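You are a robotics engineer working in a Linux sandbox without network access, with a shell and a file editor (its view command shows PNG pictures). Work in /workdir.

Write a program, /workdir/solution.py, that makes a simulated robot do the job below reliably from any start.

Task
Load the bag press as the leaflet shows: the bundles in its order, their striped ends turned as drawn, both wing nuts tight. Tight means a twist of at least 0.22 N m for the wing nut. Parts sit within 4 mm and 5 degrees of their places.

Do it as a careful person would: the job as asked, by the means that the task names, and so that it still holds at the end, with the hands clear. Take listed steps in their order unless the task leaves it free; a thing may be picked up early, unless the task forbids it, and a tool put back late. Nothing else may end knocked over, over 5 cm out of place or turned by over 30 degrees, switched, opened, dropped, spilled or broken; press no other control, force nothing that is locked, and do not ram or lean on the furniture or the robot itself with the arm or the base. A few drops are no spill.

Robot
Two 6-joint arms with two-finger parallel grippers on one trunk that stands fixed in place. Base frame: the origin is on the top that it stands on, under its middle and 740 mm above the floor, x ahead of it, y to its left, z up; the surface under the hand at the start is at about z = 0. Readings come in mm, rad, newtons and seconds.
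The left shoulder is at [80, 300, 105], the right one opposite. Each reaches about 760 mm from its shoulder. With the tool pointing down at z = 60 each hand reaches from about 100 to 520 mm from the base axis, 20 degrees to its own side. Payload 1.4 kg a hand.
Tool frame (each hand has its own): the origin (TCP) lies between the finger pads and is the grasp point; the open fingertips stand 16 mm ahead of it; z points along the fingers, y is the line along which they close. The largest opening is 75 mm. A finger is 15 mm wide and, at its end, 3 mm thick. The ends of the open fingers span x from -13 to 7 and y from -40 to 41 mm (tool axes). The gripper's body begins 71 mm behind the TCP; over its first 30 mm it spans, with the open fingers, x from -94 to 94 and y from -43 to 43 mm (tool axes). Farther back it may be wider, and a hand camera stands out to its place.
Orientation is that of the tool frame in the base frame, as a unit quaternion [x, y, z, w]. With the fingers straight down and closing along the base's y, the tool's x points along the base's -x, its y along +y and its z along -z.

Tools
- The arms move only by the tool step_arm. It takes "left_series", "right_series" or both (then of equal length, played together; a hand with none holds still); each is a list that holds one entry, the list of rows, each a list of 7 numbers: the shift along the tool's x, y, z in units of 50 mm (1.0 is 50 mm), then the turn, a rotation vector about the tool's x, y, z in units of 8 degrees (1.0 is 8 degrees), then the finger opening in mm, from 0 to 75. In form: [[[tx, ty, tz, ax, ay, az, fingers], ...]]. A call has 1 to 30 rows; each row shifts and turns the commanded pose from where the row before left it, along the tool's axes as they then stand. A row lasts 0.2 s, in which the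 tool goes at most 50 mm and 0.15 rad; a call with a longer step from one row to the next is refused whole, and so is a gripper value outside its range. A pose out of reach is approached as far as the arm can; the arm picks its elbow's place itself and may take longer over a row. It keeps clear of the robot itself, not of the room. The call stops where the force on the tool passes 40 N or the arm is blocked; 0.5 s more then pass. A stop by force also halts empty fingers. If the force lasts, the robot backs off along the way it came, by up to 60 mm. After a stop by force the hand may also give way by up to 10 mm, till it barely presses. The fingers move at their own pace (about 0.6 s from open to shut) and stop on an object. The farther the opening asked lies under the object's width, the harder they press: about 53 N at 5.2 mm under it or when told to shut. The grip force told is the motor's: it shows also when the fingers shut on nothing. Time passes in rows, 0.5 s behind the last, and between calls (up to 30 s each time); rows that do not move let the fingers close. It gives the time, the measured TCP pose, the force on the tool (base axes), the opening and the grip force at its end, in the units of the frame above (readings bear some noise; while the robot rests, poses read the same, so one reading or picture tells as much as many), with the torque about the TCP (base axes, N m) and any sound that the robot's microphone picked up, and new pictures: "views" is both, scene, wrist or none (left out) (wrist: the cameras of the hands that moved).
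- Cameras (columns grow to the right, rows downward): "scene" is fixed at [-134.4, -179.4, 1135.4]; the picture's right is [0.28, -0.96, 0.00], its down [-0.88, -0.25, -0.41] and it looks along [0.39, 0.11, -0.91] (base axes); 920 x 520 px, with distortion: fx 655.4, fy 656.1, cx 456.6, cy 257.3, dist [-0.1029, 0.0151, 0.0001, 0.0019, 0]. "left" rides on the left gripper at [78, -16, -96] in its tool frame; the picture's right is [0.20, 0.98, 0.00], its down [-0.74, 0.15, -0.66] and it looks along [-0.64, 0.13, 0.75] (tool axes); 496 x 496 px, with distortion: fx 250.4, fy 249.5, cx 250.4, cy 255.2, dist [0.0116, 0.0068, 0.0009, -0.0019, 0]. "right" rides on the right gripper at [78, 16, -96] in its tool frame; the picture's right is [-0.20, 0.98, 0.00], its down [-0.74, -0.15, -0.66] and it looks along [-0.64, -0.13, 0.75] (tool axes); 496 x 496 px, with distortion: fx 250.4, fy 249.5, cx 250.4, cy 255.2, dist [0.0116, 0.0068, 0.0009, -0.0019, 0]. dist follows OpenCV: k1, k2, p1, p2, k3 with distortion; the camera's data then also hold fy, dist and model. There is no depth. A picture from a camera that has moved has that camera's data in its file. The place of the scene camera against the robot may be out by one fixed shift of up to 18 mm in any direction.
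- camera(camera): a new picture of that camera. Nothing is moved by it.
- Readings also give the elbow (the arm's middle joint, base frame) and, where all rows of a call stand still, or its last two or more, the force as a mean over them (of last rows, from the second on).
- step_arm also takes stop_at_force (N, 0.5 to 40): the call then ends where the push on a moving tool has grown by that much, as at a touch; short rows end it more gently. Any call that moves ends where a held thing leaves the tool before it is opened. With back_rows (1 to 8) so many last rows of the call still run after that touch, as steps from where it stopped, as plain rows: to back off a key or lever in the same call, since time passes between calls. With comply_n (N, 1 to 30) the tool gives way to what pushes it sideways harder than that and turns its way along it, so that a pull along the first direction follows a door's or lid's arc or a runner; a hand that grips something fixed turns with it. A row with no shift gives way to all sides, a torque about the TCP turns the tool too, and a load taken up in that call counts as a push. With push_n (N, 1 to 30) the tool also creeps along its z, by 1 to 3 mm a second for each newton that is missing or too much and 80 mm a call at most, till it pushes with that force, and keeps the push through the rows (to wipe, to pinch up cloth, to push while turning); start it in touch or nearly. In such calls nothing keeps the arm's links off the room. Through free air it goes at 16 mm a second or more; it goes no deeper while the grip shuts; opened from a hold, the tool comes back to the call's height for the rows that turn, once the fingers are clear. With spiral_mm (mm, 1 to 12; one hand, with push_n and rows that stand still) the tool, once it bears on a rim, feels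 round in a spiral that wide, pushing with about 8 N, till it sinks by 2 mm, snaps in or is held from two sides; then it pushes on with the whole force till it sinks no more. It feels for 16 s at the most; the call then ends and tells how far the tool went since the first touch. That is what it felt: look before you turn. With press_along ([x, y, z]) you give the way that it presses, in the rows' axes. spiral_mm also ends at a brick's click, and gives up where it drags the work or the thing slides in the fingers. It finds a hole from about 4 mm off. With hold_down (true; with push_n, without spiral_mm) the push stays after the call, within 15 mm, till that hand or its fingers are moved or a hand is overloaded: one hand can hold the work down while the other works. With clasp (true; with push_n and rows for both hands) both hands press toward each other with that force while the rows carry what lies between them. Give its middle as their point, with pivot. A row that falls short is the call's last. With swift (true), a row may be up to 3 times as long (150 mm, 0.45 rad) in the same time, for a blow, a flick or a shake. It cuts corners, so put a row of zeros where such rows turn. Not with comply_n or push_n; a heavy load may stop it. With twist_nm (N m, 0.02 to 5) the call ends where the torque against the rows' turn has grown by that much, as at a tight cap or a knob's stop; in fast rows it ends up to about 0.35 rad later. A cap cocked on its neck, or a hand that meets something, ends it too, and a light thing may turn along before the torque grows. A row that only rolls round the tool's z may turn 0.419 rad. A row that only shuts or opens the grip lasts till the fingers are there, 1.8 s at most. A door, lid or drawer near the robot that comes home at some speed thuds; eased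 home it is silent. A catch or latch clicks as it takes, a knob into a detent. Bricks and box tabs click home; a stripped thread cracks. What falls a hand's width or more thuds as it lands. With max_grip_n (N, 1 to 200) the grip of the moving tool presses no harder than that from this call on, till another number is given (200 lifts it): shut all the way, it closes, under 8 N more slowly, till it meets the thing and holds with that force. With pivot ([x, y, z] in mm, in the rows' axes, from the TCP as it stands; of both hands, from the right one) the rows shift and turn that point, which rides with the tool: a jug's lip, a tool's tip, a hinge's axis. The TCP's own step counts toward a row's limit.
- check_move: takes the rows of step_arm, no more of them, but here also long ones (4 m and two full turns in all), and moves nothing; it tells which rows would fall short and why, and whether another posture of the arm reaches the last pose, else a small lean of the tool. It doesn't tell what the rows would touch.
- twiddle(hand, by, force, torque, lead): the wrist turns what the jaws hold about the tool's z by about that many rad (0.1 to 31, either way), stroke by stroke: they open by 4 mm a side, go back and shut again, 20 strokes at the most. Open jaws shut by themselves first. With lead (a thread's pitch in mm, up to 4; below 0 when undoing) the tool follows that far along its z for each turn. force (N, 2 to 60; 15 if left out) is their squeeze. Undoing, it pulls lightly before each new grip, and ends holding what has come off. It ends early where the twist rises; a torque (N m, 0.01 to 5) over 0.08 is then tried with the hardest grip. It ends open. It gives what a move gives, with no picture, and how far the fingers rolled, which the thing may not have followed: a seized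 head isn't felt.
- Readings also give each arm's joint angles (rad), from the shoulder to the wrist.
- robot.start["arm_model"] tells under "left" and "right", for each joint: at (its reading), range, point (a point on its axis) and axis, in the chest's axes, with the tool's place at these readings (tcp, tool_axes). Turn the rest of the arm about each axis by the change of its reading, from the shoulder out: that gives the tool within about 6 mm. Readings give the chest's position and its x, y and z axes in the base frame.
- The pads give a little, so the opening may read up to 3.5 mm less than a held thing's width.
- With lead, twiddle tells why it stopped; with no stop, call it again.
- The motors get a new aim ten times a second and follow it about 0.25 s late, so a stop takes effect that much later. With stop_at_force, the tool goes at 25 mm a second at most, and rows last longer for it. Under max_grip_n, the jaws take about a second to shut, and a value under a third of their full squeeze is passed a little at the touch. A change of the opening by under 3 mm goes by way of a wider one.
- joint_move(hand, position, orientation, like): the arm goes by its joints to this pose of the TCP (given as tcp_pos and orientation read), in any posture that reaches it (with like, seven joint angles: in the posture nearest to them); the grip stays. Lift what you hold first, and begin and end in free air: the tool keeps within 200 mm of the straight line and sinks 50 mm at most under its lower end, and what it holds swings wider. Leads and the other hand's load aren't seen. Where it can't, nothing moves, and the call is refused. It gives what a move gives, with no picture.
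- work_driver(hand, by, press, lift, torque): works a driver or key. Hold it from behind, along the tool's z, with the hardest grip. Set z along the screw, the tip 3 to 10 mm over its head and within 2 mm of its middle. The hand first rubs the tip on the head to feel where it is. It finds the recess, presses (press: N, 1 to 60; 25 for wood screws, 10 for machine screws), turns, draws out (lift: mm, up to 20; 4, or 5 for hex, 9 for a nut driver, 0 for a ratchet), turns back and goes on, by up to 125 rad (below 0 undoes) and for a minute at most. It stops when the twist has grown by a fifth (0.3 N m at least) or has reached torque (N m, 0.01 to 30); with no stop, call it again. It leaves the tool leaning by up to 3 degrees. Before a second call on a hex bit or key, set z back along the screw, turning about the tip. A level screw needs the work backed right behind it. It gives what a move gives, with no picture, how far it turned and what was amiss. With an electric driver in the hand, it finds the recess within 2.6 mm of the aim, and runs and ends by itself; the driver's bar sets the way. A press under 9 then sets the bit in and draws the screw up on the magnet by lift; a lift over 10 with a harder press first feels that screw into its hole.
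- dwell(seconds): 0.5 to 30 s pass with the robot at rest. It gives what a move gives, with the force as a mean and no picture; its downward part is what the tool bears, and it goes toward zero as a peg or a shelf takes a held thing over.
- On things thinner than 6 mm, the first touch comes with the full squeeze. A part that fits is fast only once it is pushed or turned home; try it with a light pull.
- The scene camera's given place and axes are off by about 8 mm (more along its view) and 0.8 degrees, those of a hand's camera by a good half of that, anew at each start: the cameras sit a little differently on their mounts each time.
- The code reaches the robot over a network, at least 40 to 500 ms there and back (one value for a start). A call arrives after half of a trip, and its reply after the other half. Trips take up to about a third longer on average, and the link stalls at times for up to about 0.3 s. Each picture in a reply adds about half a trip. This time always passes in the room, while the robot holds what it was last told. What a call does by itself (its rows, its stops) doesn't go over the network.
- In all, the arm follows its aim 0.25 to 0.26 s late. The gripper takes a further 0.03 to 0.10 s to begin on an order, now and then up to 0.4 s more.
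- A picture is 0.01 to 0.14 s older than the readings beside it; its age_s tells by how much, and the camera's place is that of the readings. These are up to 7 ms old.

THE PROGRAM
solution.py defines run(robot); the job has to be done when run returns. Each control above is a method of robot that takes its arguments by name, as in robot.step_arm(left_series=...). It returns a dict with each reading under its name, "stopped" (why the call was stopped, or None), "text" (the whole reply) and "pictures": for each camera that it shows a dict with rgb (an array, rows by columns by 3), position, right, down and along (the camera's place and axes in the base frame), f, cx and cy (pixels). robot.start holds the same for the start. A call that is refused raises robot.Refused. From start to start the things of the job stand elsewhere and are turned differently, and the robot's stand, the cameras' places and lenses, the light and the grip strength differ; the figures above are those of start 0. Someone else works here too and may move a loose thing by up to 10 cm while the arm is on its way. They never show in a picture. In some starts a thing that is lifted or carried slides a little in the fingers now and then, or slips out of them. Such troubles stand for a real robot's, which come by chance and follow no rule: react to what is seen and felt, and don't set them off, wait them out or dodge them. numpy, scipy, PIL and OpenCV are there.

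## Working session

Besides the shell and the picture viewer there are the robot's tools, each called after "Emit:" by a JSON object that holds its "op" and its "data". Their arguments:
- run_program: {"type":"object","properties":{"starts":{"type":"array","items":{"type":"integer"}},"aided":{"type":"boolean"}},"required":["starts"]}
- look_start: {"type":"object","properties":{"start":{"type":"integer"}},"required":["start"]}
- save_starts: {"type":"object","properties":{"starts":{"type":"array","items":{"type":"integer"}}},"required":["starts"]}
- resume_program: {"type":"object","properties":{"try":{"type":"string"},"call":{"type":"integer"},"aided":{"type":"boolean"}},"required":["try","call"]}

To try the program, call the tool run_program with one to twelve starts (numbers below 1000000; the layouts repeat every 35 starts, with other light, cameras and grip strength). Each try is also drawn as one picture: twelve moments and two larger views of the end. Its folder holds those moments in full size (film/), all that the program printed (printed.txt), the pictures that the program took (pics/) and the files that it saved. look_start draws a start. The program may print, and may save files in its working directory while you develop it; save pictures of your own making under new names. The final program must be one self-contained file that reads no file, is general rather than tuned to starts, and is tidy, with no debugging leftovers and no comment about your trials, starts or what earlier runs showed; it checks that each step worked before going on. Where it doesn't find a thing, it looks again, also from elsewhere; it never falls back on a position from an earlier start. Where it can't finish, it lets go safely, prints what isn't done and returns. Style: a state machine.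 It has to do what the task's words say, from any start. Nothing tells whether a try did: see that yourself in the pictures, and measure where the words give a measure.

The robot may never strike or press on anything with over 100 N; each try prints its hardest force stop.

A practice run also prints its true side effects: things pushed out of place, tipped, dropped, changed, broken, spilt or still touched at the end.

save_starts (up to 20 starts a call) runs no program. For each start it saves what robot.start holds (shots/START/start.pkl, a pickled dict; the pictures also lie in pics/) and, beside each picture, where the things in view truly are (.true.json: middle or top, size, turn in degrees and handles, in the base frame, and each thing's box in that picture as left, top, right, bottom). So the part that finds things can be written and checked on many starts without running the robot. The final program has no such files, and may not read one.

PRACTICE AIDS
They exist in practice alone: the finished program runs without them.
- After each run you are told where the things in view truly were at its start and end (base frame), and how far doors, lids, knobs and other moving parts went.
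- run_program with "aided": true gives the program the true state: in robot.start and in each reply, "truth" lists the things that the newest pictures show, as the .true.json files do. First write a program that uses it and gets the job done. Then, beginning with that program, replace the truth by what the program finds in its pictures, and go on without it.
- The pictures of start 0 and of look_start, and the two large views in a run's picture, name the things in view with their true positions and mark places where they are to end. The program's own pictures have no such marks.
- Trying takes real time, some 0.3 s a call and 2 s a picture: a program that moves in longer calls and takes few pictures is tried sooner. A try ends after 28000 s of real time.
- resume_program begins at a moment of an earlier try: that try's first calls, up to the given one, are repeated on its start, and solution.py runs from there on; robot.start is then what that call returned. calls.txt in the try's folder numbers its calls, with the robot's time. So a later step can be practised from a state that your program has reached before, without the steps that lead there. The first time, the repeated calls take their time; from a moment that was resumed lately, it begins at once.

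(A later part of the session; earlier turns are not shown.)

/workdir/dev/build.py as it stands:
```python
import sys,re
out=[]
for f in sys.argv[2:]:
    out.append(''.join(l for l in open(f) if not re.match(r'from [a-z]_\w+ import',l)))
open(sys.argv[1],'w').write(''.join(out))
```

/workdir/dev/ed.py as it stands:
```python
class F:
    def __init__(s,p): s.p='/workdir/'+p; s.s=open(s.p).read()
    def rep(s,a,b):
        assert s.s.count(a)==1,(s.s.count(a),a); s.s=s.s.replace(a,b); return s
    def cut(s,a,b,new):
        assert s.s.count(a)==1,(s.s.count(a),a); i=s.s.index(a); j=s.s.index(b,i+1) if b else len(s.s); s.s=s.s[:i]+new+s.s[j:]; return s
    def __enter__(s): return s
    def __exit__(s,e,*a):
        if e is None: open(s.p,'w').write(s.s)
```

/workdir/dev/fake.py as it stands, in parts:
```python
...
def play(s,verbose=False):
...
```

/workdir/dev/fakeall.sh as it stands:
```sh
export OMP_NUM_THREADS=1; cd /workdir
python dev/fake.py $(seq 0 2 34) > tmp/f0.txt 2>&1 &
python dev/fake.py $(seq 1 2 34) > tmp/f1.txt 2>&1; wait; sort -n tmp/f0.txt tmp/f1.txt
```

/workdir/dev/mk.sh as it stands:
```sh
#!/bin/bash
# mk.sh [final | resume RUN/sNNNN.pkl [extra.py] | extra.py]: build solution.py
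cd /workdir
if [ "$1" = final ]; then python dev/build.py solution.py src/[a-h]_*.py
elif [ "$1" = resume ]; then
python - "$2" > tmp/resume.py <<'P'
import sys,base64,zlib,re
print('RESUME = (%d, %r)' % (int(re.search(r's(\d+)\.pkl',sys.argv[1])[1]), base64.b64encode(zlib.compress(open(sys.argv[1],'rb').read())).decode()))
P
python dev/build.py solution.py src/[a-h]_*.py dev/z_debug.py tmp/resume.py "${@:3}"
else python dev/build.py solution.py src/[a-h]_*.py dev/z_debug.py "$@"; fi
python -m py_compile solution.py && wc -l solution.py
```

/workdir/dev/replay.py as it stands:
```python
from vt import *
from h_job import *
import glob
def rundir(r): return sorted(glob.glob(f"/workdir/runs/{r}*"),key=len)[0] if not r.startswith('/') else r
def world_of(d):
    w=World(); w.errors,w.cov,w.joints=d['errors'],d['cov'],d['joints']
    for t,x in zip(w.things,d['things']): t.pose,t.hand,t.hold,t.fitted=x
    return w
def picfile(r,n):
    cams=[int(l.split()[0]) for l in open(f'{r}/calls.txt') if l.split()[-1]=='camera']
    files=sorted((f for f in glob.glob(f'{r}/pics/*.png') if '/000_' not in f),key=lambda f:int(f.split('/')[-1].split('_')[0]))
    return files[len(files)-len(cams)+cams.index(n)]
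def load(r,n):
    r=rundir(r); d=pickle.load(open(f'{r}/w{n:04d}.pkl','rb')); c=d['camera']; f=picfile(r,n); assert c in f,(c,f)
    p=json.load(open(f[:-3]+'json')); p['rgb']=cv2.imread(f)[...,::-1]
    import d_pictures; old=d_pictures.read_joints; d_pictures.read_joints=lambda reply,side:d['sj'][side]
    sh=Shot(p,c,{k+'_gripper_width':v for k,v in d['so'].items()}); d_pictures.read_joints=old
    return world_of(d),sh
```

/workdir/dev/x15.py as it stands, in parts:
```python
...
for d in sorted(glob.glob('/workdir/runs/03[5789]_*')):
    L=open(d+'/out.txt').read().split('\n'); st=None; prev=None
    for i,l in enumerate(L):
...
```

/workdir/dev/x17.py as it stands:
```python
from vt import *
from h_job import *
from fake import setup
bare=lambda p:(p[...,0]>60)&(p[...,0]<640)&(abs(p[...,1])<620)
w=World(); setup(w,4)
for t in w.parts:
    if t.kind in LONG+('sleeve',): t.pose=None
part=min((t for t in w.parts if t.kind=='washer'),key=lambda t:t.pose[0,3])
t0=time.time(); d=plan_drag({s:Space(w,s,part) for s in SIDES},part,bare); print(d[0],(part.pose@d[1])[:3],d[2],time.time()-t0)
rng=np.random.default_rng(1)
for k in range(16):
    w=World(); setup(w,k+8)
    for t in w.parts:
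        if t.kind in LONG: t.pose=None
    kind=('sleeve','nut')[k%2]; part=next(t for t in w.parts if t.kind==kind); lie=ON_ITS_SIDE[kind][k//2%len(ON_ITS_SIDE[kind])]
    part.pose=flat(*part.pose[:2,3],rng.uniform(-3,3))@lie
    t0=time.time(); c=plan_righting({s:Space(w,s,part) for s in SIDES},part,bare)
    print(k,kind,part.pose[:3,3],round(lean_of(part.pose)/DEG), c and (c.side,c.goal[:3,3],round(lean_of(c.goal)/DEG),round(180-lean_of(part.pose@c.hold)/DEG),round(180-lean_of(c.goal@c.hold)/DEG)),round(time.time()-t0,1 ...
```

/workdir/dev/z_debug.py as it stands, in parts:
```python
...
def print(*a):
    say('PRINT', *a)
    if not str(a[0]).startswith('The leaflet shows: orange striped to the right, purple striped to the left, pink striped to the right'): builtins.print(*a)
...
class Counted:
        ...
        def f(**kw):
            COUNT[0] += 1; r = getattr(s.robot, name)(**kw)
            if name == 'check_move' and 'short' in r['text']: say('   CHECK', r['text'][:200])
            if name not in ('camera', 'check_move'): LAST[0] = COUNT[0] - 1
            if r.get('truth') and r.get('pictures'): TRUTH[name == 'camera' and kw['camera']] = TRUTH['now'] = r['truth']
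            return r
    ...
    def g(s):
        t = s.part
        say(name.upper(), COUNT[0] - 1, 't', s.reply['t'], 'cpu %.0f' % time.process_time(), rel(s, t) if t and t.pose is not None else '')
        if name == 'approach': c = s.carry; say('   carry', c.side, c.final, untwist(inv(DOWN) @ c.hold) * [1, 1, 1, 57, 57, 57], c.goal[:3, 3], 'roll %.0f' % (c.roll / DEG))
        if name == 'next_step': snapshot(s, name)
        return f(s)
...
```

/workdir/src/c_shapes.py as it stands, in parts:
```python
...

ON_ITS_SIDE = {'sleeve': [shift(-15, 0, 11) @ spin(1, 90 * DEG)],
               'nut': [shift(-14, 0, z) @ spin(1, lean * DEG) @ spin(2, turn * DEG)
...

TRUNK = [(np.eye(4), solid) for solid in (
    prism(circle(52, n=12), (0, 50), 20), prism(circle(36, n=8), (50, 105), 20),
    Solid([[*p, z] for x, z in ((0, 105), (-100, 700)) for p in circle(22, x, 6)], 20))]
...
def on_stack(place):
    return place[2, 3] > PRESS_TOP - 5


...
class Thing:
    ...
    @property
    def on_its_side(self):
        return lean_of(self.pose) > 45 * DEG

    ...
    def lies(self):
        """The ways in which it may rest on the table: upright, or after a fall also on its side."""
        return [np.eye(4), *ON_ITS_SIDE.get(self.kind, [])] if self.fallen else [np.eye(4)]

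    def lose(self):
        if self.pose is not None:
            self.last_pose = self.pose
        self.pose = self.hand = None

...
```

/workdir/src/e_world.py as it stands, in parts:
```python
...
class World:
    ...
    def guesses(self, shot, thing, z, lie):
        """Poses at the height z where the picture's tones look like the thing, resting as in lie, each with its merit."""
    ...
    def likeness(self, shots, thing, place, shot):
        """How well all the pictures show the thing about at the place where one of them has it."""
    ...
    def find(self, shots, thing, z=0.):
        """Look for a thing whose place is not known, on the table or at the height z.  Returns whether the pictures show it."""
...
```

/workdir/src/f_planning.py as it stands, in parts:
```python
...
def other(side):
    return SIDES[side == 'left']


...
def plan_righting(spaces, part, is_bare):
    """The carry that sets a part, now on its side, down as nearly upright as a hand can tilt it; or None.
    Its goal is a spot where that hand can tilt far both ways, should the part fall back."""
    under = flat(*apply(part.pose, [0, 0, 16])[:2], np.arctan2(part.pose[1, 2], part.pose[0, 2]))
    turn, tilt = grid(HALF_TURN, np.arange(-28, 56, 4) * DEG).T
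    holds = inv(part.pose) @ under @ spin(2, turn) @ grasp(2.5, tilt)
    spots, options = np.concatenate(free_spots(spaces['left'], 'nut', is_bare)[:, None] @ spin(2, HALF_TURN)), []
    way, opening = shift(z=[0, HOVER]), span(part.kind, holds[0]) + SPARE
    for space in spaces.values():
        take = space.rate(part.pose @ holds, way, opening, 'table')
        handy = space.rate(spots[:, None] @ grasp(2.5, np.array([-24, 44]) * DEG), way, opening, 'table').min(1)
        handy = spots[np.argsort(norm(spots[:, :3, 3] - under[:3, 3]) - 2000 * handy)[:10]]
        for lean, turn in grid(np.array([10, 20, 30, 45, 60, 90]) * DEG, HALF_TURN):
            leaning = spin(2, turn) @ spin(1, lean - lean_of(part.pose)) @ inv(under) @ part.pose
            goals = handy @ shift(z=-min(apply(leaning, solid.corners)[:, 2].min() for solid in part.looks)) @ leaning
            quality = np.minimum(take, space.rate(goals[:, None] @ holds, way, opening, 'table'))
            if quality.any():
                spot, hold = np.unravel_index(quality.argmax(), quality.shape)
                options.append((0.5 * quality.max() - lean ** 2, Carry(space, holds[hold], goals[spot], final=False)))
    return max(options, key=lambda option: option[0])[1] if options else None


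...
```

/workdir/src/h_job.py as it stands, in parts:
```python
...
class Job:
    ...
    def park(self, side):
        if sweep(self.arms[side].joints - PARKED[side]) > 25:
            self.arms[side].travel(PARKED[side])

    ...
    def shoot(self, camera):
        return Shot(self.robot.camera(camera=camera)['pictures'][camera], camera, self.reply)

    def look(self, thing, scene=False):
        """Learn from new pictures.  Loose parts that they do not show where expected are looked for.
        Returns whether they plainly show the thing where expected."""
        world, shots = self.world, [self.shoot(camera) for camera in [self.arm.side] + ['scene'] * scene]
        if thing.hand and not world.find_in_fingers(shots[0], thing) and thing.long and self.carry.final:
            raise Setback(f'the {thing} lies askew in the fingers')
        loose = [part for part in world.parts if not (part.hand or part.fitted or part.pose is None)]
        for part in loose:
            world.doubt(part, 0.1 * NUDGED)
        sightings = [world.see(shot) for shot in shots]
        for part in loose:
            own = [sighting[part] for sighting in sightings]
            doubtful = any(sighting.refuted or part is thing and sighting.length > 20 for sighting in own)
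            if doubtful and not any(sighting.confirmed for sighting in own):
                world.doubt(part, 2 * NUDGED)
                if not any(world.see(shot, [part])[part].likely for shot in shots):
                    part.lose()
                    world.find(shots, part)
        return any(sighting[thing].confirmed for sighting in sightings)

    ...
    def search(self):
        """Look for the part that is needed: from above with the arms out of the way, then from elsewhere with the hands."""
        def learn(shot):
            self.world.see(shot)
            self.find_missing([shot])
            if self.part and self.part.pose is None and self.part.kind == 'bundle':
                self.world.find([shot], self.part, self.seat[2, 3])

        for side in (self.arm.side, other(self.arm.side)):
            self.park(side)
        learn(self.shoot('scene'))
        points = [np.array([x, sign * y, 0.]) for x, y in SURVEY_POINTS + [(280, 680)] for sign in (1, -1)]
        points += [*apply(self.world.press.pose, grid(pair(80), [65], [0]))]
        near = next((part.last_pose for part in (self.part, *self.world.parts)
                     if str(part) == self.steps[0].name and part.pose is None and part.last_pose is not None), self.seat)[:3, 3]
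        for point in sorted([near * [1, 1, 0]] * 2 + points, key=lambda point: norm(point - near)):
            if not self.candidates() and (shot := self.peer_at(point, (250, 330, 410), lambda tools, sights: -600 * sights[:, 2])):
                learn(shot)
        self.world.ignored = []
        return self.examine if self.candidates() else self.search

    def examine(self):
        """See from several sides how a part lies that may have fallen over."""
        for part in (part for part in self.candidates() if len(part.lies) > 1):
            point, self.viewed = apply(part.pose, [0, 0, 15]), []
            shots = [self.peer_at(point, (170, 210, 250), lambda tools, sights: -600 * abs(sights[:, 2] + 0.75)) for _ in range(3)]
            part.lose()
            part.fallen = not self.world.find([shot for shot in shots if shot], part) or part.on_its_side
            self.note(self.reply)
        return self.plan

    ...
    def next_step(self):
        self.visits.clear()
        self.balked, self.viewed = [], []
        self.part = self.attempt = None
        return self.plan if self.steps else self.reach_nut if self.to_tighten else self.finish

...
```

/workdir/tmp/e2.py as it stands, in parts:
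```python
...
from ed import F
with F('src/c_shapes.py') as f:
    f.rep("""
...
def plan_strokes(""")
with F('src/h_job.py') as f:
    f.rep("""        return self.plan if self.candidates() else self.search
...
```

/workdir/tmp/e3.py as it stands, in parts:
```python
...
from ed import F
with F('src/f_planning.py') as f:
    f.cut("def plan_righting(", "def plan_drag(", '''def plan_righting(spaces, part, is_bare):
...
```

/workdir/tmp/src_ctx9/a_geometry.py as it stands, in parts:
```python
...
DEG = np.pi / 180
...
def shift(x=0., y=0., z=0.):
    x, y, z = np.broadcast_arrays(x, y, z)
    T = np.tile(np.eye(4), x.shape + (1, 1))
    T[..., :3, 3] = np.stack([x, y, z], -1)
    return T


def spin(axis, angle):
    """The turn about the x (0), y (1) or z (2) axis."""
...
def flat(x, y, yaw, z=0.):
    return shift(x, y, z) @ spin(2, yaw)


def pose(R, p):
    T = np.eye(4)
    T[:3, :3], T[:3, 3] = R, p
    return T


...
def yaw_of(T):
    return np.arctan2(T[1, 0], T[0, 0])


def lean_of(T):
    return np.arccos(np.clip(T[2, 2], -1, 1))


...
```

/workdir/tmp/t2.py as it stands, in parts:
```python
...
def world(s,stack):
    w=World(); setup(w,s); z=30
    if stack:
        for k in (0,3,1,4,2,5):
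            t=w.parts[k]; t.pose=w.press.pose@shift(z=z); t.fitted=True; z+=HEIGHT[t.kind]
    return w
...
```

```bash
cd /workdir && python - <<'E'
import sys; sys.path.insert(0,'dev')
from ed import F
with F('src/c_shapes.py') as f:
    f.cut("ON_ITS_SIDE = {", "\nTRUNK = [(np.eye(4)", """TOPPLED = {kind: [shift(x, 0, z) @ spin(1, lean * DEG) @ spin(2, turn * DEG) for x, z, lean, turn in ways] for kind, ways in (
    ('sleeve', [(-15, 11, 90, 90)]),
    ('nut', [(-14, 10.5, 90, 75), (-14, 10.5, 90, 90), (-14, 10.5, 90, 105), (-14, 16.6, 125.5, 90), (0, 25.3, 180, 90)]))}
""")
    f.rep("ON_ITS_SIDE.get", "TOPPLED.get")
    f.rep("def on_its_side", "def toppled")
    f.rep("upright, or after a fall also on its side.", "upright, or after a fall also toppled.")
    f.rep("PRESS_TOP - 5", "PRESS_TOP - 3")
with F('src/f_planning.py') as f:
    f.rep("part.on_its_side", "part.toppled")
    f.rep("np.arctan2(part.pose[1, 2], part.pose[0, 2]))", "yaw_of(part.pose) - 90 * DEG)")
    f.rep("[10, 20, 30, 45, 60, 90]", "[10, 20, 30, 45, 60, 90, 115]")
    f.rep("The carry that sets a part, now on its side, down as", "The carry that sets a toppled part down as")
with F('src/h_job.py') as f:
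    f.s=f.s.replace("part.on_its_side", "part.toppled")
E
sed -i 's/ON_ITS_SIDE/TOPPLED/g' dev/x17.py; OMP_NUM_THREADS=1 python dev/x17.py | tail -16 | cut -c1-110; cat > dev/x20.py <<'E'
from replay import *
r=rundir('045_start3'); L=open(r+'/out.txt').read().split('\n')
ns=[int(f[-8:-4]) for f in sorted(glob.glob(r+'/w0*.pkl'))]
for l in L:
    if l.startswith('EXAMINE'):
        n0=int(l.split()[1]); three=[n for n in ns if n>n0][:3]; ws=[load('045_start3',n) for n in three]; w=ws[-1][0]; shots=[s for _,s in ws]
        t=next(t for t in w.parts if t.kind=='nut' and not t.fitted); t.lose(); t.fallen=True; t0=time.process_time()
        sc=[max([w.likeness(shots,t,p,s) for s in shots for m,p in sorted(w.guesses(s,t,0,lie),key=lambda g:-g[0])[:2]],default=0) for lie in t.lies]
        ok=w.find(shots,t); print(n0,l.split('true')[1],np.array(sc),ok and (t.pose[:3,3],round(lean_of(t.pose)/DEG)),round(time.process_time()-t0,1))
E
cd dev; OMP_NUM_THREADS=1 python x20.py
```

```text
0 sleeve [435.04 338.94  11.  ] 90 ('left', array([428.32, 366.2 ,   7.78]), 45, 0, 45) 0.9
1 nut [514.67 117.05  10.5 ] 90 ('left', array([427.66, 225.11,   3.59]), 20, 40, 30) 0.8
2 sleeve [464.02 132.67  11.  ] 90 ('left', array([387.25, 264.43,   3.76]), 20, 24, 46) 1.0
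3 nut [467.61 156.91  10.5 ] 90 ('left', array([428.32, 366.18,   9.09]), 60, 4, 26) 0.9
4 sleeve [213.59 -43.44  11.  ] 90 ('right', array([ 271.57, -233.73,    5.5 ]), 30, 32, 28) 1.0
5 nut [ 402.46 -121.78   10.5 ] 90 None 1.0
6 sleeve [211.78  -1.84  11.  ] 90 ('left', array([217.75, 155.57,   3.76]), 20, 40, 30) 1.0
7 nut [178.03  56.26  16.6 ] 126 ('right', array([ 190.25, -157.76,    9.09]), 60, 36, 29) 0.9
8 sleeve [510.66 120.6   11.  ] 90 ('left', array([421.64, 260.94,   9.53]), 60, 20, 50) 0.9
9 nut [390.  259.   25.3] 180 ('left', array([386.02, 257.42,  15.35]), 115, 40, 25) 0.6
10 sleeve [ 215.25 -226.98   11.  ] 90 ('left', array([200.14, -40.41,   3.76]), 20, 48, 22) 0.9
11 nut [376.37 104.82  10.5 ] 90 ('left', array([427.97, 191.83,   5.25]), 30, 8, 52) 0.9
12 sleeve [416.17  31.79  11.  ] 90 ('right', array([ 272.89, -129.84,    3.76]), 20, 36, 34) 1.0
13 nut [94.23 56.18 10.5 ] 90 ('left', array([242.33, 328.28,   3.59]), 20, 36, 34) 1.0
14 sleeve [505.3  119.87  11.  ] 90 ('left', array([421.64, 299.06,   9.53]), 60, 16, 46) 0.9
15 nut [497.54 432.86  10.5 ] 90 ('left', array([305.65, 572.04,   7.42]), 45, 8, 53) 0.8
478  [223.0, 199.0, 10.0] -43.0 90 -8.0 [0.16 0.75 1.7  2.36 1.22 0.66] (array([230.91, 206.06,  10.5 ]), 90) 11.1
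514  [323.0, -290.0, 13.0] -176.0 0 0.0 [ 2.85  0.06  0.01  0.19  0.03 -0.21] (array([ 316.11, -296.05,   -0.  ]), 0) 10.6
547  [317.0, -395.0, 10.0] 124.0 90 -8.0 [ 0.56  0.13  0.72  2.63  0.3  -0.31] (array([ 297.88, -408.34,   10.5 ]), 90) 10.9
576  [315.0, -389.0, 13.0] 149.0 0 0.0 [ 2.7  -0.19 -0.39 -0.33 -0.25 -0.17] (array([ 306.88, -396.31,   -0.  ]), 0) 11.8
605  [274.0, -454.0, 10.0] 44.0 90 -8.0 [ 0.96  2.64  1.57  0.77  1.05 -0.18] (array([ 255.88, -451.84,   10.5 ]), 90) 11.4
634  [244.0, -460.0, 13.0] 112.0 0 0.0 [2.69 0.51 0.34 0.25 0.27 0.13] (array([ 235.31, -466.06,    0.  ]), 0) 11.0
663  [264.0, -194.0, 10.0] -120.0 90 -8.0 [-0.13  2.11  0.92  0.28  0.48  0.11] (array([ 268.75, -204.53,   10.5 ]), 90) 10.4
694  [306.0, -215.0, 10.0] -105.0 90 -8.0 [ 0.66  2.62  1.39  0.56  0.44 -0.1 ] (array([ 287.02, -215.68,   10.5 ]), 90) 10.9
727  [315.0, -289.0, 13.0] -45.0 0 0.0 [ 2.73  0.04  0.39  0.12 -0.23  0.07] (array([ 309.25, -293.63,   -0.  ]), 0) 11.0
762  [303.0, -372.0, 13.0] 96.0 0 0.0 [ 2.79  0.21  0.48  0.83  0.26 -0.3 ] (array([ 295.4 , -377.81,    0.  ]), 0) 11.1
803  [382.0, -423.0, 13.0] 126.0 180 0.0 [-0.05  0.04  0.34  0.35  0.1   2.58] (array([ 373.36, -429.3 ,   25.3 ]), 180) 11.2
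828  [382.0, -423.0, 13.0] 126.0 180 0.0 [-0.01  0.11  0.5   0.51  0.34  2.75] (array([ 373.34, -429.21,   25.3 ]), 180) 10.7
840  [382.0, -423.0, 13.0] 126.0 180 0.0 [0.1  0.13 0.5  0.56 0.21 2.69] (array([ 373.6 , -428.83,   25.3 ]), 180) 11.1
852  [382.0, -423.0, 13.0] 126.0 180 0.0 [-0.11  0.03  0.84  0.9   0.31  2.71] (array([ 373.85, -428.55,   25.3 ]), 180) 10.8
```

```bash
cd /workdir && python - <<'E'
import sys; sys.path.insert(0,'dev')
from ed import F
with F('src/h_job.py') as f:
    f.rep("""            part.lose()
            part.fallen = True
""","""            part.lose()
""")
    f.rep("""        for side in (self.arm.side, other(self.arm.side)):
            self.park(side)
        learn(self.shoot('scene'))
""","""        for side in (self.arm.side, other(self.arm.side)):
            self.park(side)
        for part in self.world.parts:
            part.fallen |= part.pose is None
        learn(self.shoot('scene'))
""")
    f.rep("return self.plan if self.steps else self.reach_nut", "return self.examine if self.steps else self.reach_nut")
E
cat > dev/x21.py <<'E'
from replay import *
r=rundir('045_start3'); ns=[int(f[-8:-4]) for f in sorted(glob.glob(r+'/w0*.pkl'))]
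for n0 in (478,547,605,663,694):
    three=[n for n in ns if n>n0][:3]; ws=[load('045_start3',n) for n in three]; w=ws[-1][0]; shots=[s for _,s in ws]
    t=next(t for t in w.parts if t.kind=='nut' and not t.fitted); t.lose(); t.fallen=True; w.find(shots,t); P=t.pose; t.pose=None
    sg=np.sign(P[2,0]); print(n0,np.array([w.likeness(shots,t,P@spin(2,sg*d*DEG*np.sign(P[2,1])),shots[0]) for d in (-3,0,3,6,9)]), P[2,0])
E
cd dev; OMP_NUM_THREADS=1 python x21.py; cd ..; bash dev/fakeall.sh | cut -c1-150
```

```text
478 [2.28 2.35 2.35 2.33 2.37] 0.2588232988109745
547 [1.98 2.61 2.68 2.33 2.01] 0.2588272592888048
605 [2.36 2.63 2.68 2.57 2.38] -0.25882379982718734
663 [1.65 2.04 2.13 1.83 1.61] -0.25882511975847833
694 [2.21 2.63 2.59 2.43 1.98] -0.25882386113988093
0 v4/4  L R lL R lL R L L L R L R n18 n18 .  t1118 cpu10 (9.1, 'lower', 'orange bundle')
1 v4/4  L R lL R L R R R L R L R n18 n18 .  t1076 cpu9 (7.5, 'lower', 'board')
2 v4/4  L R lL R L R rL R L R L R n18 n18 .  t1114 cpu12 (7.0, 'take', 'sleeve')
3 v4/4  L R L R lL R lL L L R lL L n18 n18 .  t1122 cpu17 (4.6, 'descend', 'nut')
4 v4/4  L R lL R lL R L R R SSSSSSSSSS [Not done: fit the right washer, fit the left nut, fit the right nut, tighten the nuts]  t1858 cpu23 (1.2, 'des
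5 v4/4  lL R L R lL R L R L R L R n18 n18 .  t1122 cpu9 (7.5, 'lower', 'board')
6 v3/4  L L L R lR L L L L L L L n18 n18 .  t1034 cpu10 (6.9, 'descend', 'washer')
7 v4/3  L R lL R lL R L SSSSSSSSSS [Not done: fit the right sleeve, fit the left washer, fit the right washer, fit the left nut, fit the right nut, ti
8 v4/4  L L L R L R L L L R L L n18 n18 .  t1050 cpu10 (-3.3, 'descend', 'purple bundle')
9 v4/4  lL R lR R lR R L R R R L R n18 n18 .  t1135 cpu11 (9.0, 'lower', 'orange bundle')
10 v4/4  lL L lL R lL R L L L R L L n18 n18 .  t1144 cpu10 (9.1, 'lower', 'orange bundle')
11 v4/4  L lL L R L R L R L R L R n18 n18 .  t1094 cpu10 (7.9, 'lower', 'board')
12 v4/4  L R lL R lL R L R L R R R n18 n18 .  t1099 cpu9 (9.1, 'lower', 'orange bundle')
13 v4/4  R R R R L R R R L R L R n18 n18 .  t1030 cpu11 (2.7, 'descend', 'nut')
14 v4/4  L R R R L R R R L R L R n18 n18 .  t1046 cpu9 (5.0, 'descend', 'purple bundle')
15 v4/4  L R lL R L R L L L R L R n18 n18 .  t1081 cpu9 (2.6, 'take', 'sleeve')
16 v4/4  L R lL R lL R L L L L L R n18 n18 .  t1096 cpu9 (6.1, 'take', 'board')
17 v4/3  R R rR R L R L R L R L lR n18 n18 .  t1100 cpu12 (8.0, 'take', 'purple bundle')
18 v4/3  R R R R R R R R R R R R n18 n18 .  t990 cpu10 (5.8, 'lower', 'orange bundle')
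19 v4/4  L R L R lL R L R L R L R n18 n18 .  t1110 cpu9 (3.2, 'descend', 'purple bundle')
20 v4/4  L L L R L R L L L R L R n18 n18 .  t1054 cpu8 (5.4, 'release', 'purple bundle')
21 v4/4  L R lL R lL R L L L R L R n18 n18 .  t1103 cpu10 (9.1, 'lower', 'orange bundle')
22 v4/4  L R lL R L R L L L R R R n18 n18 .  t1060 cpu8 (7.6, 'descend', 'orange bundle')
23 v4/4  lL L L L L R L L L L L L n18 n18 .  t1065 cpu9 (9.1, 'lower', 'orange bundle')
24 v4/4  L R L R lL R R R L R L R n18 n18 .  t1096 cpu10 (3.2, 'descend', 'washer')
25 v4/4  lL L lL R lL R L L L R L R n18 n18 .  t1126 cpu10 (5.6, 'descend', 'beam')
26 v4/4  L R lL R L R L R L R L R n18 n18 .  t1106 cpu12 (5.8, 'descend', 'nut')
27 v4/4  L R R R L R L R L R R R n18 n18 .  t1040 cpu9 (5.3, 'take', 'orange bundle')
28 v3/4  L L L R L R L L L R L L n18 n18 .  t1040 cpu9 (5.8, 'lower', 'board')
29 v4/3  L L lL R lL R L L lL L L L n18 n18 .  t1095 cpu11 (9.1, 'lower', 'orange bundle')
30 v4/4  L R lL R L R L R L R R R n18 n18 .  t1076 cpu9 (9.1, 'lower', 'orange bundle')
31 v4/4  L R lL R lL R L R L R L R n18 n18 .  t1127 cpu12 (9.1, 'lower', 'orange bundle')
32 v4/4  lL R lL R L R L R rL R L R n18 n18 .  t1167 cpu11 (5.7, 'descend', 'washer')
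33 v4/4  R R lR R R R R R R R L R n18 n18 .  t1048 cpu11 (3.6, 'bring', 'nut')
34 v4/4  L R L R L R L R L R L R n18 n18 .  t1059 cpu8 (7.5, 'lower', 'board')
```

```bash
cd /workdir && sed -i 's/(-14, 10.5, 90, 75), (-14, 10.5, 90, 90), (-14, 10.5, 90, 105)/(-14, 10.5, 90, 73), (-14, 10.5, 90, 90), (-14, 10.5, 90, 107)/' src/c_shapes.py && cat > dev/fake_retake.py <<'E'
from fake import *
_i=Job.inspect; seen=set()
def inspect(s):
    p=s.part
    if p.kind=='bundle' and p not in seen:
        seen.add(p); p.pose=p.pose@flat(5,3,.06)
    if p.kind=='beam': s.steps=s.steps[:1]
    return _i(s)
Job.inspect=inspect
for s in sys.argv[1:]: play(int(s))
E
cd dev; export OMP_NUM_THREADS=1; python fake_retake.py $(seq 0 4 34) > ../tmp/f0.txt 2>&1 & python fake_retake.py $(seq 2 4 34) > ../tmp/f1.txt 2>&1; wait; sort -n ../tmp/f0.txt ../tmp/f1.txt | cut -c1-220
```

```text
0 v4/4  LL R lLL R lLR R  t578 cpu5 (9.0, 'lower', 'orange bundle')
2 v4/4  LR R lLL R LR R  t547 cpu5 (6.1, 'take', 'orange bundle')
4 v4/4  LL R lLL R lLR R  t575 cpu5 (1.2, 'descend', 'board')
6 v3/4  LL L LL R lRR L  t521 cpu6 (6.9, 'descend', 'board')
8 v4/4  LL L LL R LL R  t504 cpu4 (-3.3, 'descend', 'purple bundle')
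10 v4/4  lLL L lLL R lLL R  t598 cpu5 (9.0, 'lower', 'orange bundle')
12 v4/4  LL R lLL R lLR R  t562 cpu5 (9.0, 'lower', 'orange bundle')
14 v4/4  LL R RL R LR R  t519 cpu4 (5.0, 'descend', 'purple bundle')
16 v4/4  LL R lLL R lLR R  t569 cpu5 (6.1, 'take', 'board')
18 v4/3  RR R RR R RR R  t464 cpu5 (3.1, 'descend', 'orange bundle')
20 v4/4  LL L LL R LL R  t503 cpu4 (5.4, 'release', 'purple bundle')
22 v4/4  LL R lLL R LR R  t538 cpu4 (7.6, 'descend', 'orange bundle')
24 v4/4  LL R LL R lLL R  t549 cpu4 (8.4, 'descend', 'board')
26 v4/4  LL R lLL R LR R  t541 cpu4 (9.0, 'lower', 'orange bundle')
28 v3/4  LL L LL R LL R  t504 cpu4 (5.8, 'lower', 'board')
30 v4/4  LL R lLL R LR R  t540 cpu4 (9.0, 'lower', 'orange bundle')
32 v4/4  lLL R lLL R LR R  t576 cpu5 (9.0, 'lower', 'orange bundle')
34 v4/4  LL R LL R LR R  t513 cpu4 (7.5, 'lower', 'board')
```

```bash
cd /workdir && bash dev/mk.sh
```

```text
2094 solution.py
```

Emit:
{"op": "run_program", "data": {"starts": [1019,1033,1043,1023,1028,1021,1016,1027], "aided": false}}

```text
start 1019: the program ran to its end; ended at 1347 s after 1021 calls; force stops 12, the hardest at 45 N; side effects: none; picture: runs/046_start1019/film.png
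truly, at the start (base frame, mm): orange bundle middle [311.0, 312.0, 10.0], turned 8.0 degrees; press board middle [31.0, -172.0, 5.0], turned 176.0 degrees; purple bundle middle [237.0, 213.0, 10.0], turned -2.0 degrees; press board middle [380.0, -318.0, 5.0], turned 7.0 degrees; pink bundle middle [215.0, 474.0, 10.0], turned -109.0 degrees; top beam middle [266.0, -496.0, 9.0], turned -43.0 degrees; spacer sleeve middle [115.0, 67.0, 15.0], turned -55.0 degrees; spacer sleeve middle [358.0, 96.0, 15.0], turned 83.0 degrees; thick washer middle [29.0, 178.0, 4.0], turned -42.0 degrees; thick washer middle [358.0, 13.0, 4.0], turned 175.0 degrees; wing nut middle [51.0, 79.0, 13.0], turned -106.0 degrees; wing nut middle [346.0, -52.0, 13.0], turned -66.0 degrees; blotting paper ream middle [550.0, 440.0, 15.0], turned -88.0 degrees; leaflet middle [501.0, -46.0, 133.0], turned -90.0 degrees
truly, at the end (base frame, mm): orange bundle middle [229.0, -1.0, 40.0], turned -90.0 degrees; press board middle [230.0, -1.0, 54.0], turned 90.0 degrees; purple bundle middle [230.0, -1.0, 69.0], turned 90.0 degrees; press board middle [231.0, -1.0, 83.0], turned 90.0 degrees; pink bundle middle [233.0, -8.0, 98.0], turned -88.0 degrees; top beam middle [230.0, -1.0, 117.0], turned 90.0 degrees; spacer sleeve middle [230.0, 114.0, 141.0], turned -15.0 degrees; spacer sleeve middle [229.0, 115.0, 171.0], turned 54.0 degrees; thick washer middle [29.0, 178.0, 4.0], turned -42.0 degrees; thick washer middle [357.0, 13.0, 4.0], turned 175.0 degrees; wing nut middle [51.0, 79.0, 13.0], turned -106.0 degrees; wing nut middle [346.0, -52.0, 13.0], turned -66.0 degrees
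ht
Setback in take: the orange bundle lies askew in the fingers
Setback in thread: stopped in row 2 (left hand): the force on the tool passed its limit at 44 N (the readings are from after the stop); the commanded pose is now the measured one
Setback in thread: stopped in row 2 (left hand): the force on the tool passed its limit at 40 N (the readings are from after the stop); the commanded pose is now the measured one
Setback in thread: stopped in row 3 (left hand): the force on the tool passed its limit at 45 N (the readings are from after the stop); the commanded pose is now the measured one
Setback in thread: stopped in row 2 (left hand): the force on the tool passed its limit at 41 N (the readings are from after the stop); the commanded pose is now the measured one
Setback in thread: stopped in row 3 (left hand): the force on the tool passed its limit at 41 N (the readings are from after the stop); the commanded pose is now the measured one
Setback in thread: stopped in row 3 (left hand): the force on the tool passed its limit at 43 N (the readings are from after the stop); the commanded pose is now the measured one
Setback in thread: stopped in row 2 (left hand): the force on the tool passed its limit at 40 N (the readings are from after the stop); the commanded pose is now the measured one
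Setback in lower: stopped in row 1 (left hand): the held thing left the tool; the commanded pose is now the measured one
Setback in thread: stopped in row 3 (left hand): the force on the tool passed its limit at 43 N (the readings are from after the stop); the commanded pose is now the measured one
Setback in thread: stopped in row 3 (left hand): the force on the tool passed its limit at 42 N (the readings are from after the stop); the commanded pose is now the measured one
Setback in thread: stopped in row 2 (left hand): the force on the tool passed its limit at 40 N (the readings are from after the stop); the commanded pose is now the measured one
Setback in thread: stopped in row 2 (left hand): the force on the tool passed its limit at 44 N (the readings are from after the stop); the commanded pose is now the measured one
Setback in thread: stopped in row 2 (left hand): the force on the tool passed its limit at 43 N (the readings are from after the stop); the commanded pose is now the measured one
Not done: fit the left sleeve, fit the right sleeve, fit the left washer, fit the right washer, fit the left nut, fit the right nut, tighten the nuts
t 1347.4 cpu 125

start 1033: the program ran to its end; ended at 1325 s after 861 calls; force stops 0; side effects: none; picture: runs/046_start1033/film.png
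truly, at the start (base frame, mm): orange bundle middle [113.0, -75.0, 10.0], turned -97.0 degrees; press board middle [433.0, -432.0, 5.0], turned -104.0 degrees; purple bundle middle [408.0, -95.0, 10.0], turned -21.0 degrees; press board middle [389.0, -637.0, 5.0], turned 1.0 degrees; pink bundle middle [280.0, 102.0, 10.0], turned -155.0 degrees; top beam middle [224.0, -808.0, 9.0], turned -8.0 degrees; spacer sleeve middle [216.0, -212.0, 15.0], turned -163.0 degrees; spacer sleeve middle [116.0, -447.0, 15.0], turned -2.0 degrees; thick washer middle [239.0, -295.0, 4.0], turned 4.0 degrees; thick washer middle [225.0, -149.0, 4.0], turned 34.0 degrees; wing nut middle [564.0, -98.0, 13.0], turned -158.0 degrees; wing nut middle [185.0, -407.0, 13.0], turned 175.0 degrees; leaflet middle [649.0, -367.0, 133.0], turned -86.0 degrees; blotting paper ream middle [650.0, 140.0, 15.0], turned -88.0 degrees
truly, at the end (base frame, mm): orange bundle middle [329.0, -301.0, 40.0], turned -90.0 degrees; press board middle [331.0, -299.0, 54.0], turned -90.0 degrees; purple bundle middle [331.0, -299.0, 68.0], turned 90.0 degrees; press board middle [330.0, -301.0, 82.0], turned 90.0 degrees; pink bundle middle [331.0, -300.0, 97.0], turned -90.0 degrees; top beam middle [331.0, -301.0, 116.0], turned -90.0 degrees; spacer sleeve middle [331.0, -185.0, 140.0], turned 127.0 degrees; spacer sleeve middle [330.0, -416.0, 139.0], turned -64.0 degrees; thick washer middle [331.0, -415.0, 158.0], turned 81.0 degrees; thick washer middle [331.0, -184.0, 159.0], turned -54.0 degrees; wing nut middle [330.0, -185.0, 176.0], turned -110.0 degrees; wing nut middle [330.0, -415.0, 175.0], turned 48.0 degrees
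The leaflet shows: orange striped to the right, purple striped to the left, pink striped to the right
The press is loaded and both nuts are tight.
t 1325.2 cpu 80

start 1043: the program ran to its end; ended at 1386 s after 917 calls; force stops 0; side effects: none; picture: runs/046_start1043/film.png
truly, at the start (base frame, mm): orange bundle middle [292.0, 423.0, 10.0], turned -29.0 degrees; press board middle [345.0, -66.0, 5.0], turned -2.0 degrees; purple bundle middle [229.0, 653.0, 10.0], turned 162.0 degrees; press board middle [388.0, -179.0, 5.0], turned 7.0 degrees; pink bundle middle [318.0, 546.0, 10.0], turned -177.0 degrees; top beam middle [332.0, -285.0, 9.0], turned -6.0 degrees; spacer sleeve middle [230.0, 76.0, 15.0], turned 150.0 degrees; spacer sleeve middle [414.0, 75.0, 15.0], turned 22.0 degrees; thick washer middle [245.0, 295.0, 4.0], turned 48.0 degrees; thick washer middle [114.0, 148.0, 4.0], turned 16.0 degrees; wing nut middle [210.0, 138.0, 13.0], turned 112.0 degrees; wing nut middle [522.0, 215.0, 13.0], turned 77.0 degrees; leaflet middle [659.0, 124.0, 133.0], turned -92.0 degrees; blotting paper ream middle [650.0, 590.0, 15.0], turned -88.0 degrees
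truly, at the end (base frame, mm): orange bundle middle [330.0, 149.0, 40.0], turned -90.0 degrees; press board middle [329.0, 151.0, 54.0], turned -90.0 degrees; purple bundle middle [331.0, 150.0, 68.0], turned 90.0 degrees; press board middle [331.0, 151.0, 82.0], turned 90.0 degrees; pink bundle middle [330.0, 149.0, 97.0], turned -90.0 degrees; top beam middle [330.0, 150.0, 116.0], turned 90.0 degrees; spacer sleeve middle [330.0, 35.0, 140.0], turned -168.0 degrees; thick washer middle [331.0, 265.0, 159.0], turned 49.0 degrees; thick washer middle [331.0, 35.0, 159.0], turned -43.0 degrees; wing nut middle [330.0, 265.0, 176.0], turned -161.0 degrees; wing nut middle [330.0, 35.0, 176.0], turned -91.0 degrees
The leaflet shows: orange striped to the right, purple striped to the left, pink striped to the right
The press is loaded and both nuts are tight.
t 1385.5 cpu 87

start 1023: the program ran to its end; ended at 1509 s after 937 calls; force stops 0; side effects: none; picture: runs/046_start1023/film.png
truly, at the start (base frame, mm): orange bundle middle [379.0, 381.0, 10.0], turned -87.0 degrees; press board middle [307.0, -135.0, 5.0], turned -2.0 degrees; purple bundle middle [186.0, 249.0, 10.0], turned 108.0 degrees; press board middle [355.0, -212.0, 5.0], turned 0.0 degrees; pink bundle middle [231.0, 490.0, 10.0], turned 163.0 degrees; top beam middle [376.0, -340.0, 9.0], turned 24.0 degrees; spacer sleeve middle [450.0, 340.0, 15.0], turned 54.0 degrees; spacer sleeve middle [281.0, 286.0, 15.0], turned -78.0 degrees; thick washer middle [137.0, 48.0, 4.0], turned -59.0 degrees; thick washer middle [458.0, 77.0, 4.0], turned -108.0 degrees; wing nut middle [437.0, 179.0, 13.0], turned -44.0 degrees; wing nut middle [234.0, 55.0, 13.0],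 turned -3.0 degrees; leaflet middle [652.0, 37.0, 133.0], turned -92.0 degrees; blotting paper ream middle [650.0, 540.0, 15.0], turned -88.0 degrees
truly, at the end (base frame, mm): orange bundle middle [330.0, 100.0, 40.0], turned -90.0 degrees; press board middle [329.0, 99.0, 54.0], turned -90.0 degrees; purple bundle middle [329.0, 100.0, 68.0], turned 90.0 degrees; press board middle [331.0, 100.0, 82.0], turned 90.0 degrees; pink bundle middle [329.0, 99.0, 97.0], turned -90.0 degrees; top beam middle [330.0, 101.0, 116.0], turned 90.0 degrees; spacer sleeve middle [329.0, -15.0, 140.0], turned 53.0 degrees; spacer sleeve middle [330.0, 216.0, 140.0], turned -53.0 degrees; thick washer middle [331.0, -15.0, 158.0], turned -109.0 degrees; thick washer middle [331.0, 216.0, 159.0], turned -44.0 degrees; wing nut middle [330.0, 215.0, 176.0], turned 30.0 degrees; wing nut middle [330.0, -15.0, 175.0], turned -117.0 degrees
The leaflet shows: orange striped to the right, purple striped to the left, pink striped to the right
The press is loaded and both nuts are tight.
t 1509.3 cpu 81

start 1028: the program ran to its end; ended at 1659 s after 1003 calls; force stops 0; side effects: none; picture: runs/046_start1028/film.png
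truly, at the start (base frame, mm): orange bundle middle [185.0, 109.0, 10.0], turned -2.0 degrees; press board middle [177.0, -454.0, 5.0], turned -4.0 degrees; purple bundle middle [395.0, 47.0, 10.0], turned 15.0 degrees; press board middle [422.0, -431.0, 5.0], turned -101.0 degrees; pink bundle middle [415.0, 293.0, 10.0], turned -43.0 degrees; top beam middle [290.0, -687.0, 9.0], turned -172.0 degrees; spacer sleeve middle [477.0, -94.0, 15.0], turned -157.0 degrees; spacer sleeve middle [510.0, -209.0, 15.0], turned -120.0 degrees; thick washer middle [151.0, -125.0, 4.0], turned 96.0 degrees; thick washer middle [231.0, -139.0, 4.0], turned 153.0 degrees; wing nut middle [415.0, -128.0, 13.0], turned -106.0 degrees; wing nut middle [436.0, -212.0, 13.0], turned 150.0 degrees; leaflet middle [661.0, -197.0, 133.0], turned -90.0 degrees; blotting paper ream middle [650.0, 240.0, 15.0], turned -88.0 degrees
truly, at the end (base frame, mm): orange bundle middle [330.0, -200.0, 40.0], turned -90.0 degrees; press board middle [330.0, -201.0, 54.0], turned 90.0 degrees; purple bundle middle [331.0, -200.0, 68.0], turned 90.0 degrees; press board middle [331.0, -201.0, 82.0], turned 90.0 degrees; pink bundle middle [330.0, -200.0, 97.0], turned -90.0 degrees; top beam middle [331.0, -200.0, 116.0], turned -90.0 degrees; spacer sleeve middle [331.0, -85.0, 140.0], turned 176.0 degrees; spacer sleeve middle [331.0, -315.0, 140.0], turned -106.0 degrees; thick washer middle [331.0, -315.0, 158.0], turned 112.0 degrees; thick washer middle [331.0, -85.0, 159.0], turned 83.0 degrees; wing nut middle [330.0, -85.0, 176.0], turned -51.0 degrees; wing nut middle [330.0, -315.0, 175.0], turned 132.0 degrees
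The leaflet shows: orange striped to the right, purple striped to the left, pink striped to the right
The press is loaded and both nuts are tight.
t 1658.4 cpu 92

start 1021: the program ran to its end; ended at 1543 s after 929 calls; force stops 0; side effects: none; picture: runs/046_start1021/film.png
truly, at the start (base frame, mm): orange bundle middle [463.0, 472.0, 10.0], turned -67.0 degrees; press board middle [250.0, -75.0, 5.0], turned -41.0 degrees; purple bundle middle [574.0, 152.0, 10.0], turned 33.0 degrees; press board middle [186.0, -127.0, 5.0], turned -45.0 degrees; pink bundle middle [639.0, 335.0, 10.0], turned -68.0 degrees; top beam middle [156.0, -208.0, 9.0], turned 136.0 degrees; spacer sleeve middle [162.0, 90.0, 15.0], turned 154.0 degrees; spacer sleeve middle [494.0, 330.0, 15.0], turned 133.0 degrees; thick washer middle [455.0, 57.0, 4.0], turned 179.0 degrees; thick washer middle [333.0, 306.0, 4.0], turned -86.0 degrees; wing nut middle [507.0, 14.0, 13.0], turned -13.0 degrees; wing nut middle [397.0, -49.0, 13.0], turned -156.0 degrees; leaflet middle [618.0, -102.0, 133.0], turned -134.0 degrees
truly, at the end (base frame, mm): orange bundle middle [376.0, 121.0, 40.0], turned -134.0 degrees; press board middle [375.0, 121.0, 54.0], turned 45.0 degrees; purple bundle middle [376.0, 120.0, 68.0], turned 46.0 degrees; press board middle [375.0, 119.0, 82.0], turned -135.0 degrees; pink bundle middle [375.0, 119.0, 97.0], turned -135.0 degrees; top beam middle [375.0, 121.0, 116.0], turned 45.0 degrees; spacer sleeve middle [293.0, 39.0, 139.0], turned -130.0 degrees; spacer sleeve middle [457.0, 201.0, 140.0], turned 158.0 degrees; thick washer middle [457.0, 201.0, 159.0], turned 125.0 degrees; thick washer middle [294.0, 38.0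, 158.0], turned -60.0 degrees; wing nut middle [456.0, 202.0, 176.0], turned 13.0 degrees; wing nut middle [293.0, 39.0, 175.0], turned 49.0 degrees
The leaflet shows: orange striped to the right, purple striped to the left, pink striped to the right
Setback in bring: stopped in row 23 (right hand): the held thing left the tool; the commanded pose is now the measured one
Setback in bring: stopped in row 17 (right hand): the held thing left the tool; the commanded pose is now the measured one
The press is loaded and both nuts are tight.
t 1543.3 cpu 99

start 1016: the program ran to its end; ended at 2160 s after 1067 calls; force stops 0; side effects: none; picture: runs/046_start1016/film.png
truly, at the start (base frame, mm): orange bundle middle [256.0, 361.0, 10.0], turned -2.0 degrees; press board middle [370.0, -182.0, 5.0], turned -3.0 degrees; purple bundle middle [282.0, 274.0, 10.0], turned -9.0 degrees; press board middle [355.0, -262.0, 5.0], turned 0.0 degrees; pink bundle middle [265.0, 510.0, 10.0], turned 6.0 degrees; top beam middle [352.0, -446.0, 9.0], turned 64.0 degrees; spacer sleeve middle [443.0, -10.0, 15.0], turned 102.0 degrees; spacer sleeve middle [416.0, 119.0, 15.0], turned 103.0 degrees; thick washer middle [242.0, 172.0, 4.0], turned -7.0 degrees; thick washer middle [133.0, 41.0, 4.0], turned -72.0 degrees; wing nut middle [172.0, 151.0, 13.0], turned -136.0 degrees; wing nut middle [196.0, -75.0, 13.0], turned -19.0 degrees; leaflet middle [615.0, 88.0, 133.0], turned -95.0 degrees; blotting paper ream middle [650.0, 490.0, 15.0], turned -88.0 degrees
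truly, at the end (base frame, mm): orange bundle middle [330.0, 49.0, 40.0], turned -90.0 degrees; press board middle [330.0, 49.0, 54.0], turned 90.0 degrees; purple bundle middle [330.0, 50.0, 69.0], turned 90.0 degrees; press board middle [331.0, 50.0, 83.0], turned 90.0 degrees; pink bundle middle [331.0, 50.0, 98.0], turned -90.0 degrees; top beam middle [329.0, 49.0, 117.0], turned -90.0 degrees; spacer sleeve middle [330.0, -64.0, 141.0], turned 66.0 degrees; spacer sleeve middle [330.0, 166.0, 141.0], turned 150.0 degrees; thick washer middle [242.0, 179.0, 16.0], turned 48.0 degrees; thick washer middle [330.0, 164.0, 160.0], turned -6.0 degrees; wing nut middle [172.0, 151.0, 13.0], turned -136.0 degrees; wing nut middle [196.0, -75.0, 13.0], turned -19.0 degrees
The leaflet shows: orange striped to the right, purple striped to the left, pink striped to the right
Setback in bring: stopped in row 1 (left hand): the held thing left the tool; the commanded pose is now the measured one
Not done: fit the right washer, fit the left nut, fit the right nut, tighten the nuts
t 2159.4 cpu 135

start 1027: the program ran to its end; ended at 1528 s after 873 calls; force stops 0; side effects: none; picture: runs/046_start1027/film.png
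truly, at the start (base frame, mm): orange bundle middle [300.0, 331.0, 10.0], turned 10.0 degrees; press board middle [325.0, -237.0, 5.0], turned -2.0 degrees; purple bundle middle [303.0, 218.0, 10.0], turned 18.0 degrees; press board middle [347.0, -331.0, 5.0], turned -1.0 degrees; pink bundle middle [309.0, 459.0, 10.0], turned 176.0 degrees; top beam middle [311.0, -447.0, 9.0], turned 161.0 degrees; spacer sleeve middle [220.0, -57.0, 15.0], turned -19.0 degrees; spacer sleeve middle [153.0, -97.0, 15.0], turned -91.0 degrees; thick washer middle [446.0, -18.0, 4.0], turned -34.0 degrees; wing nut middle [135.0, 137.0, 13.0], turned 78.0 degrees; wing nut middle [509.0, -83.0, 13.0], turned 99.0 degrees; blotting paper ream middle [650.0, 440.0, 15.0], turned -88.0 degrees; leaflet middle [654.0, -87.0, 133.0], turned -89.0 degrees
truly, at the end (base frame, mm): orange bundle middle [330.0, 0.0, 40.0], turned -89.0 degrees; press board middle [331.0, 0.0, 54.0], turned 90.0 degrees; purple bundle middle [331.0, 0.0, 68.0], turned 90.0 degrees; press board middle [330.0, -1.0, 82.0], turned 90.0 degrees; pink bundle middle [331.0, 1.0, 97.0], turned -90.0 degrees; top beam middle [331.0, -1.0, 116.0], turned -90.0 degrees; spacer sleeve middle [331.0, 115.0, 140.0], turned 23.0 degrees; spacer sleeve middle [330.0, -114.0, 140.0], turned 172.0 degrees; thick washer middle [331.0, 115.0, 159.0], turned -74.0 degrees; thick washer middle [331.0, -115.0, 159.0], turned -99.0 degrees; wing nut middle [330.0, 115.0, 176.0], turned -177.0 degrees; wing nut middle [330.0, -115.0, 176.0], turned -14.0 degrees
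The leaflet shows: orange striped to the right, purple striped to the left, pink striped to the right
The press is loaded and both nuts are tight.
t 1528.0 cpu 85
```

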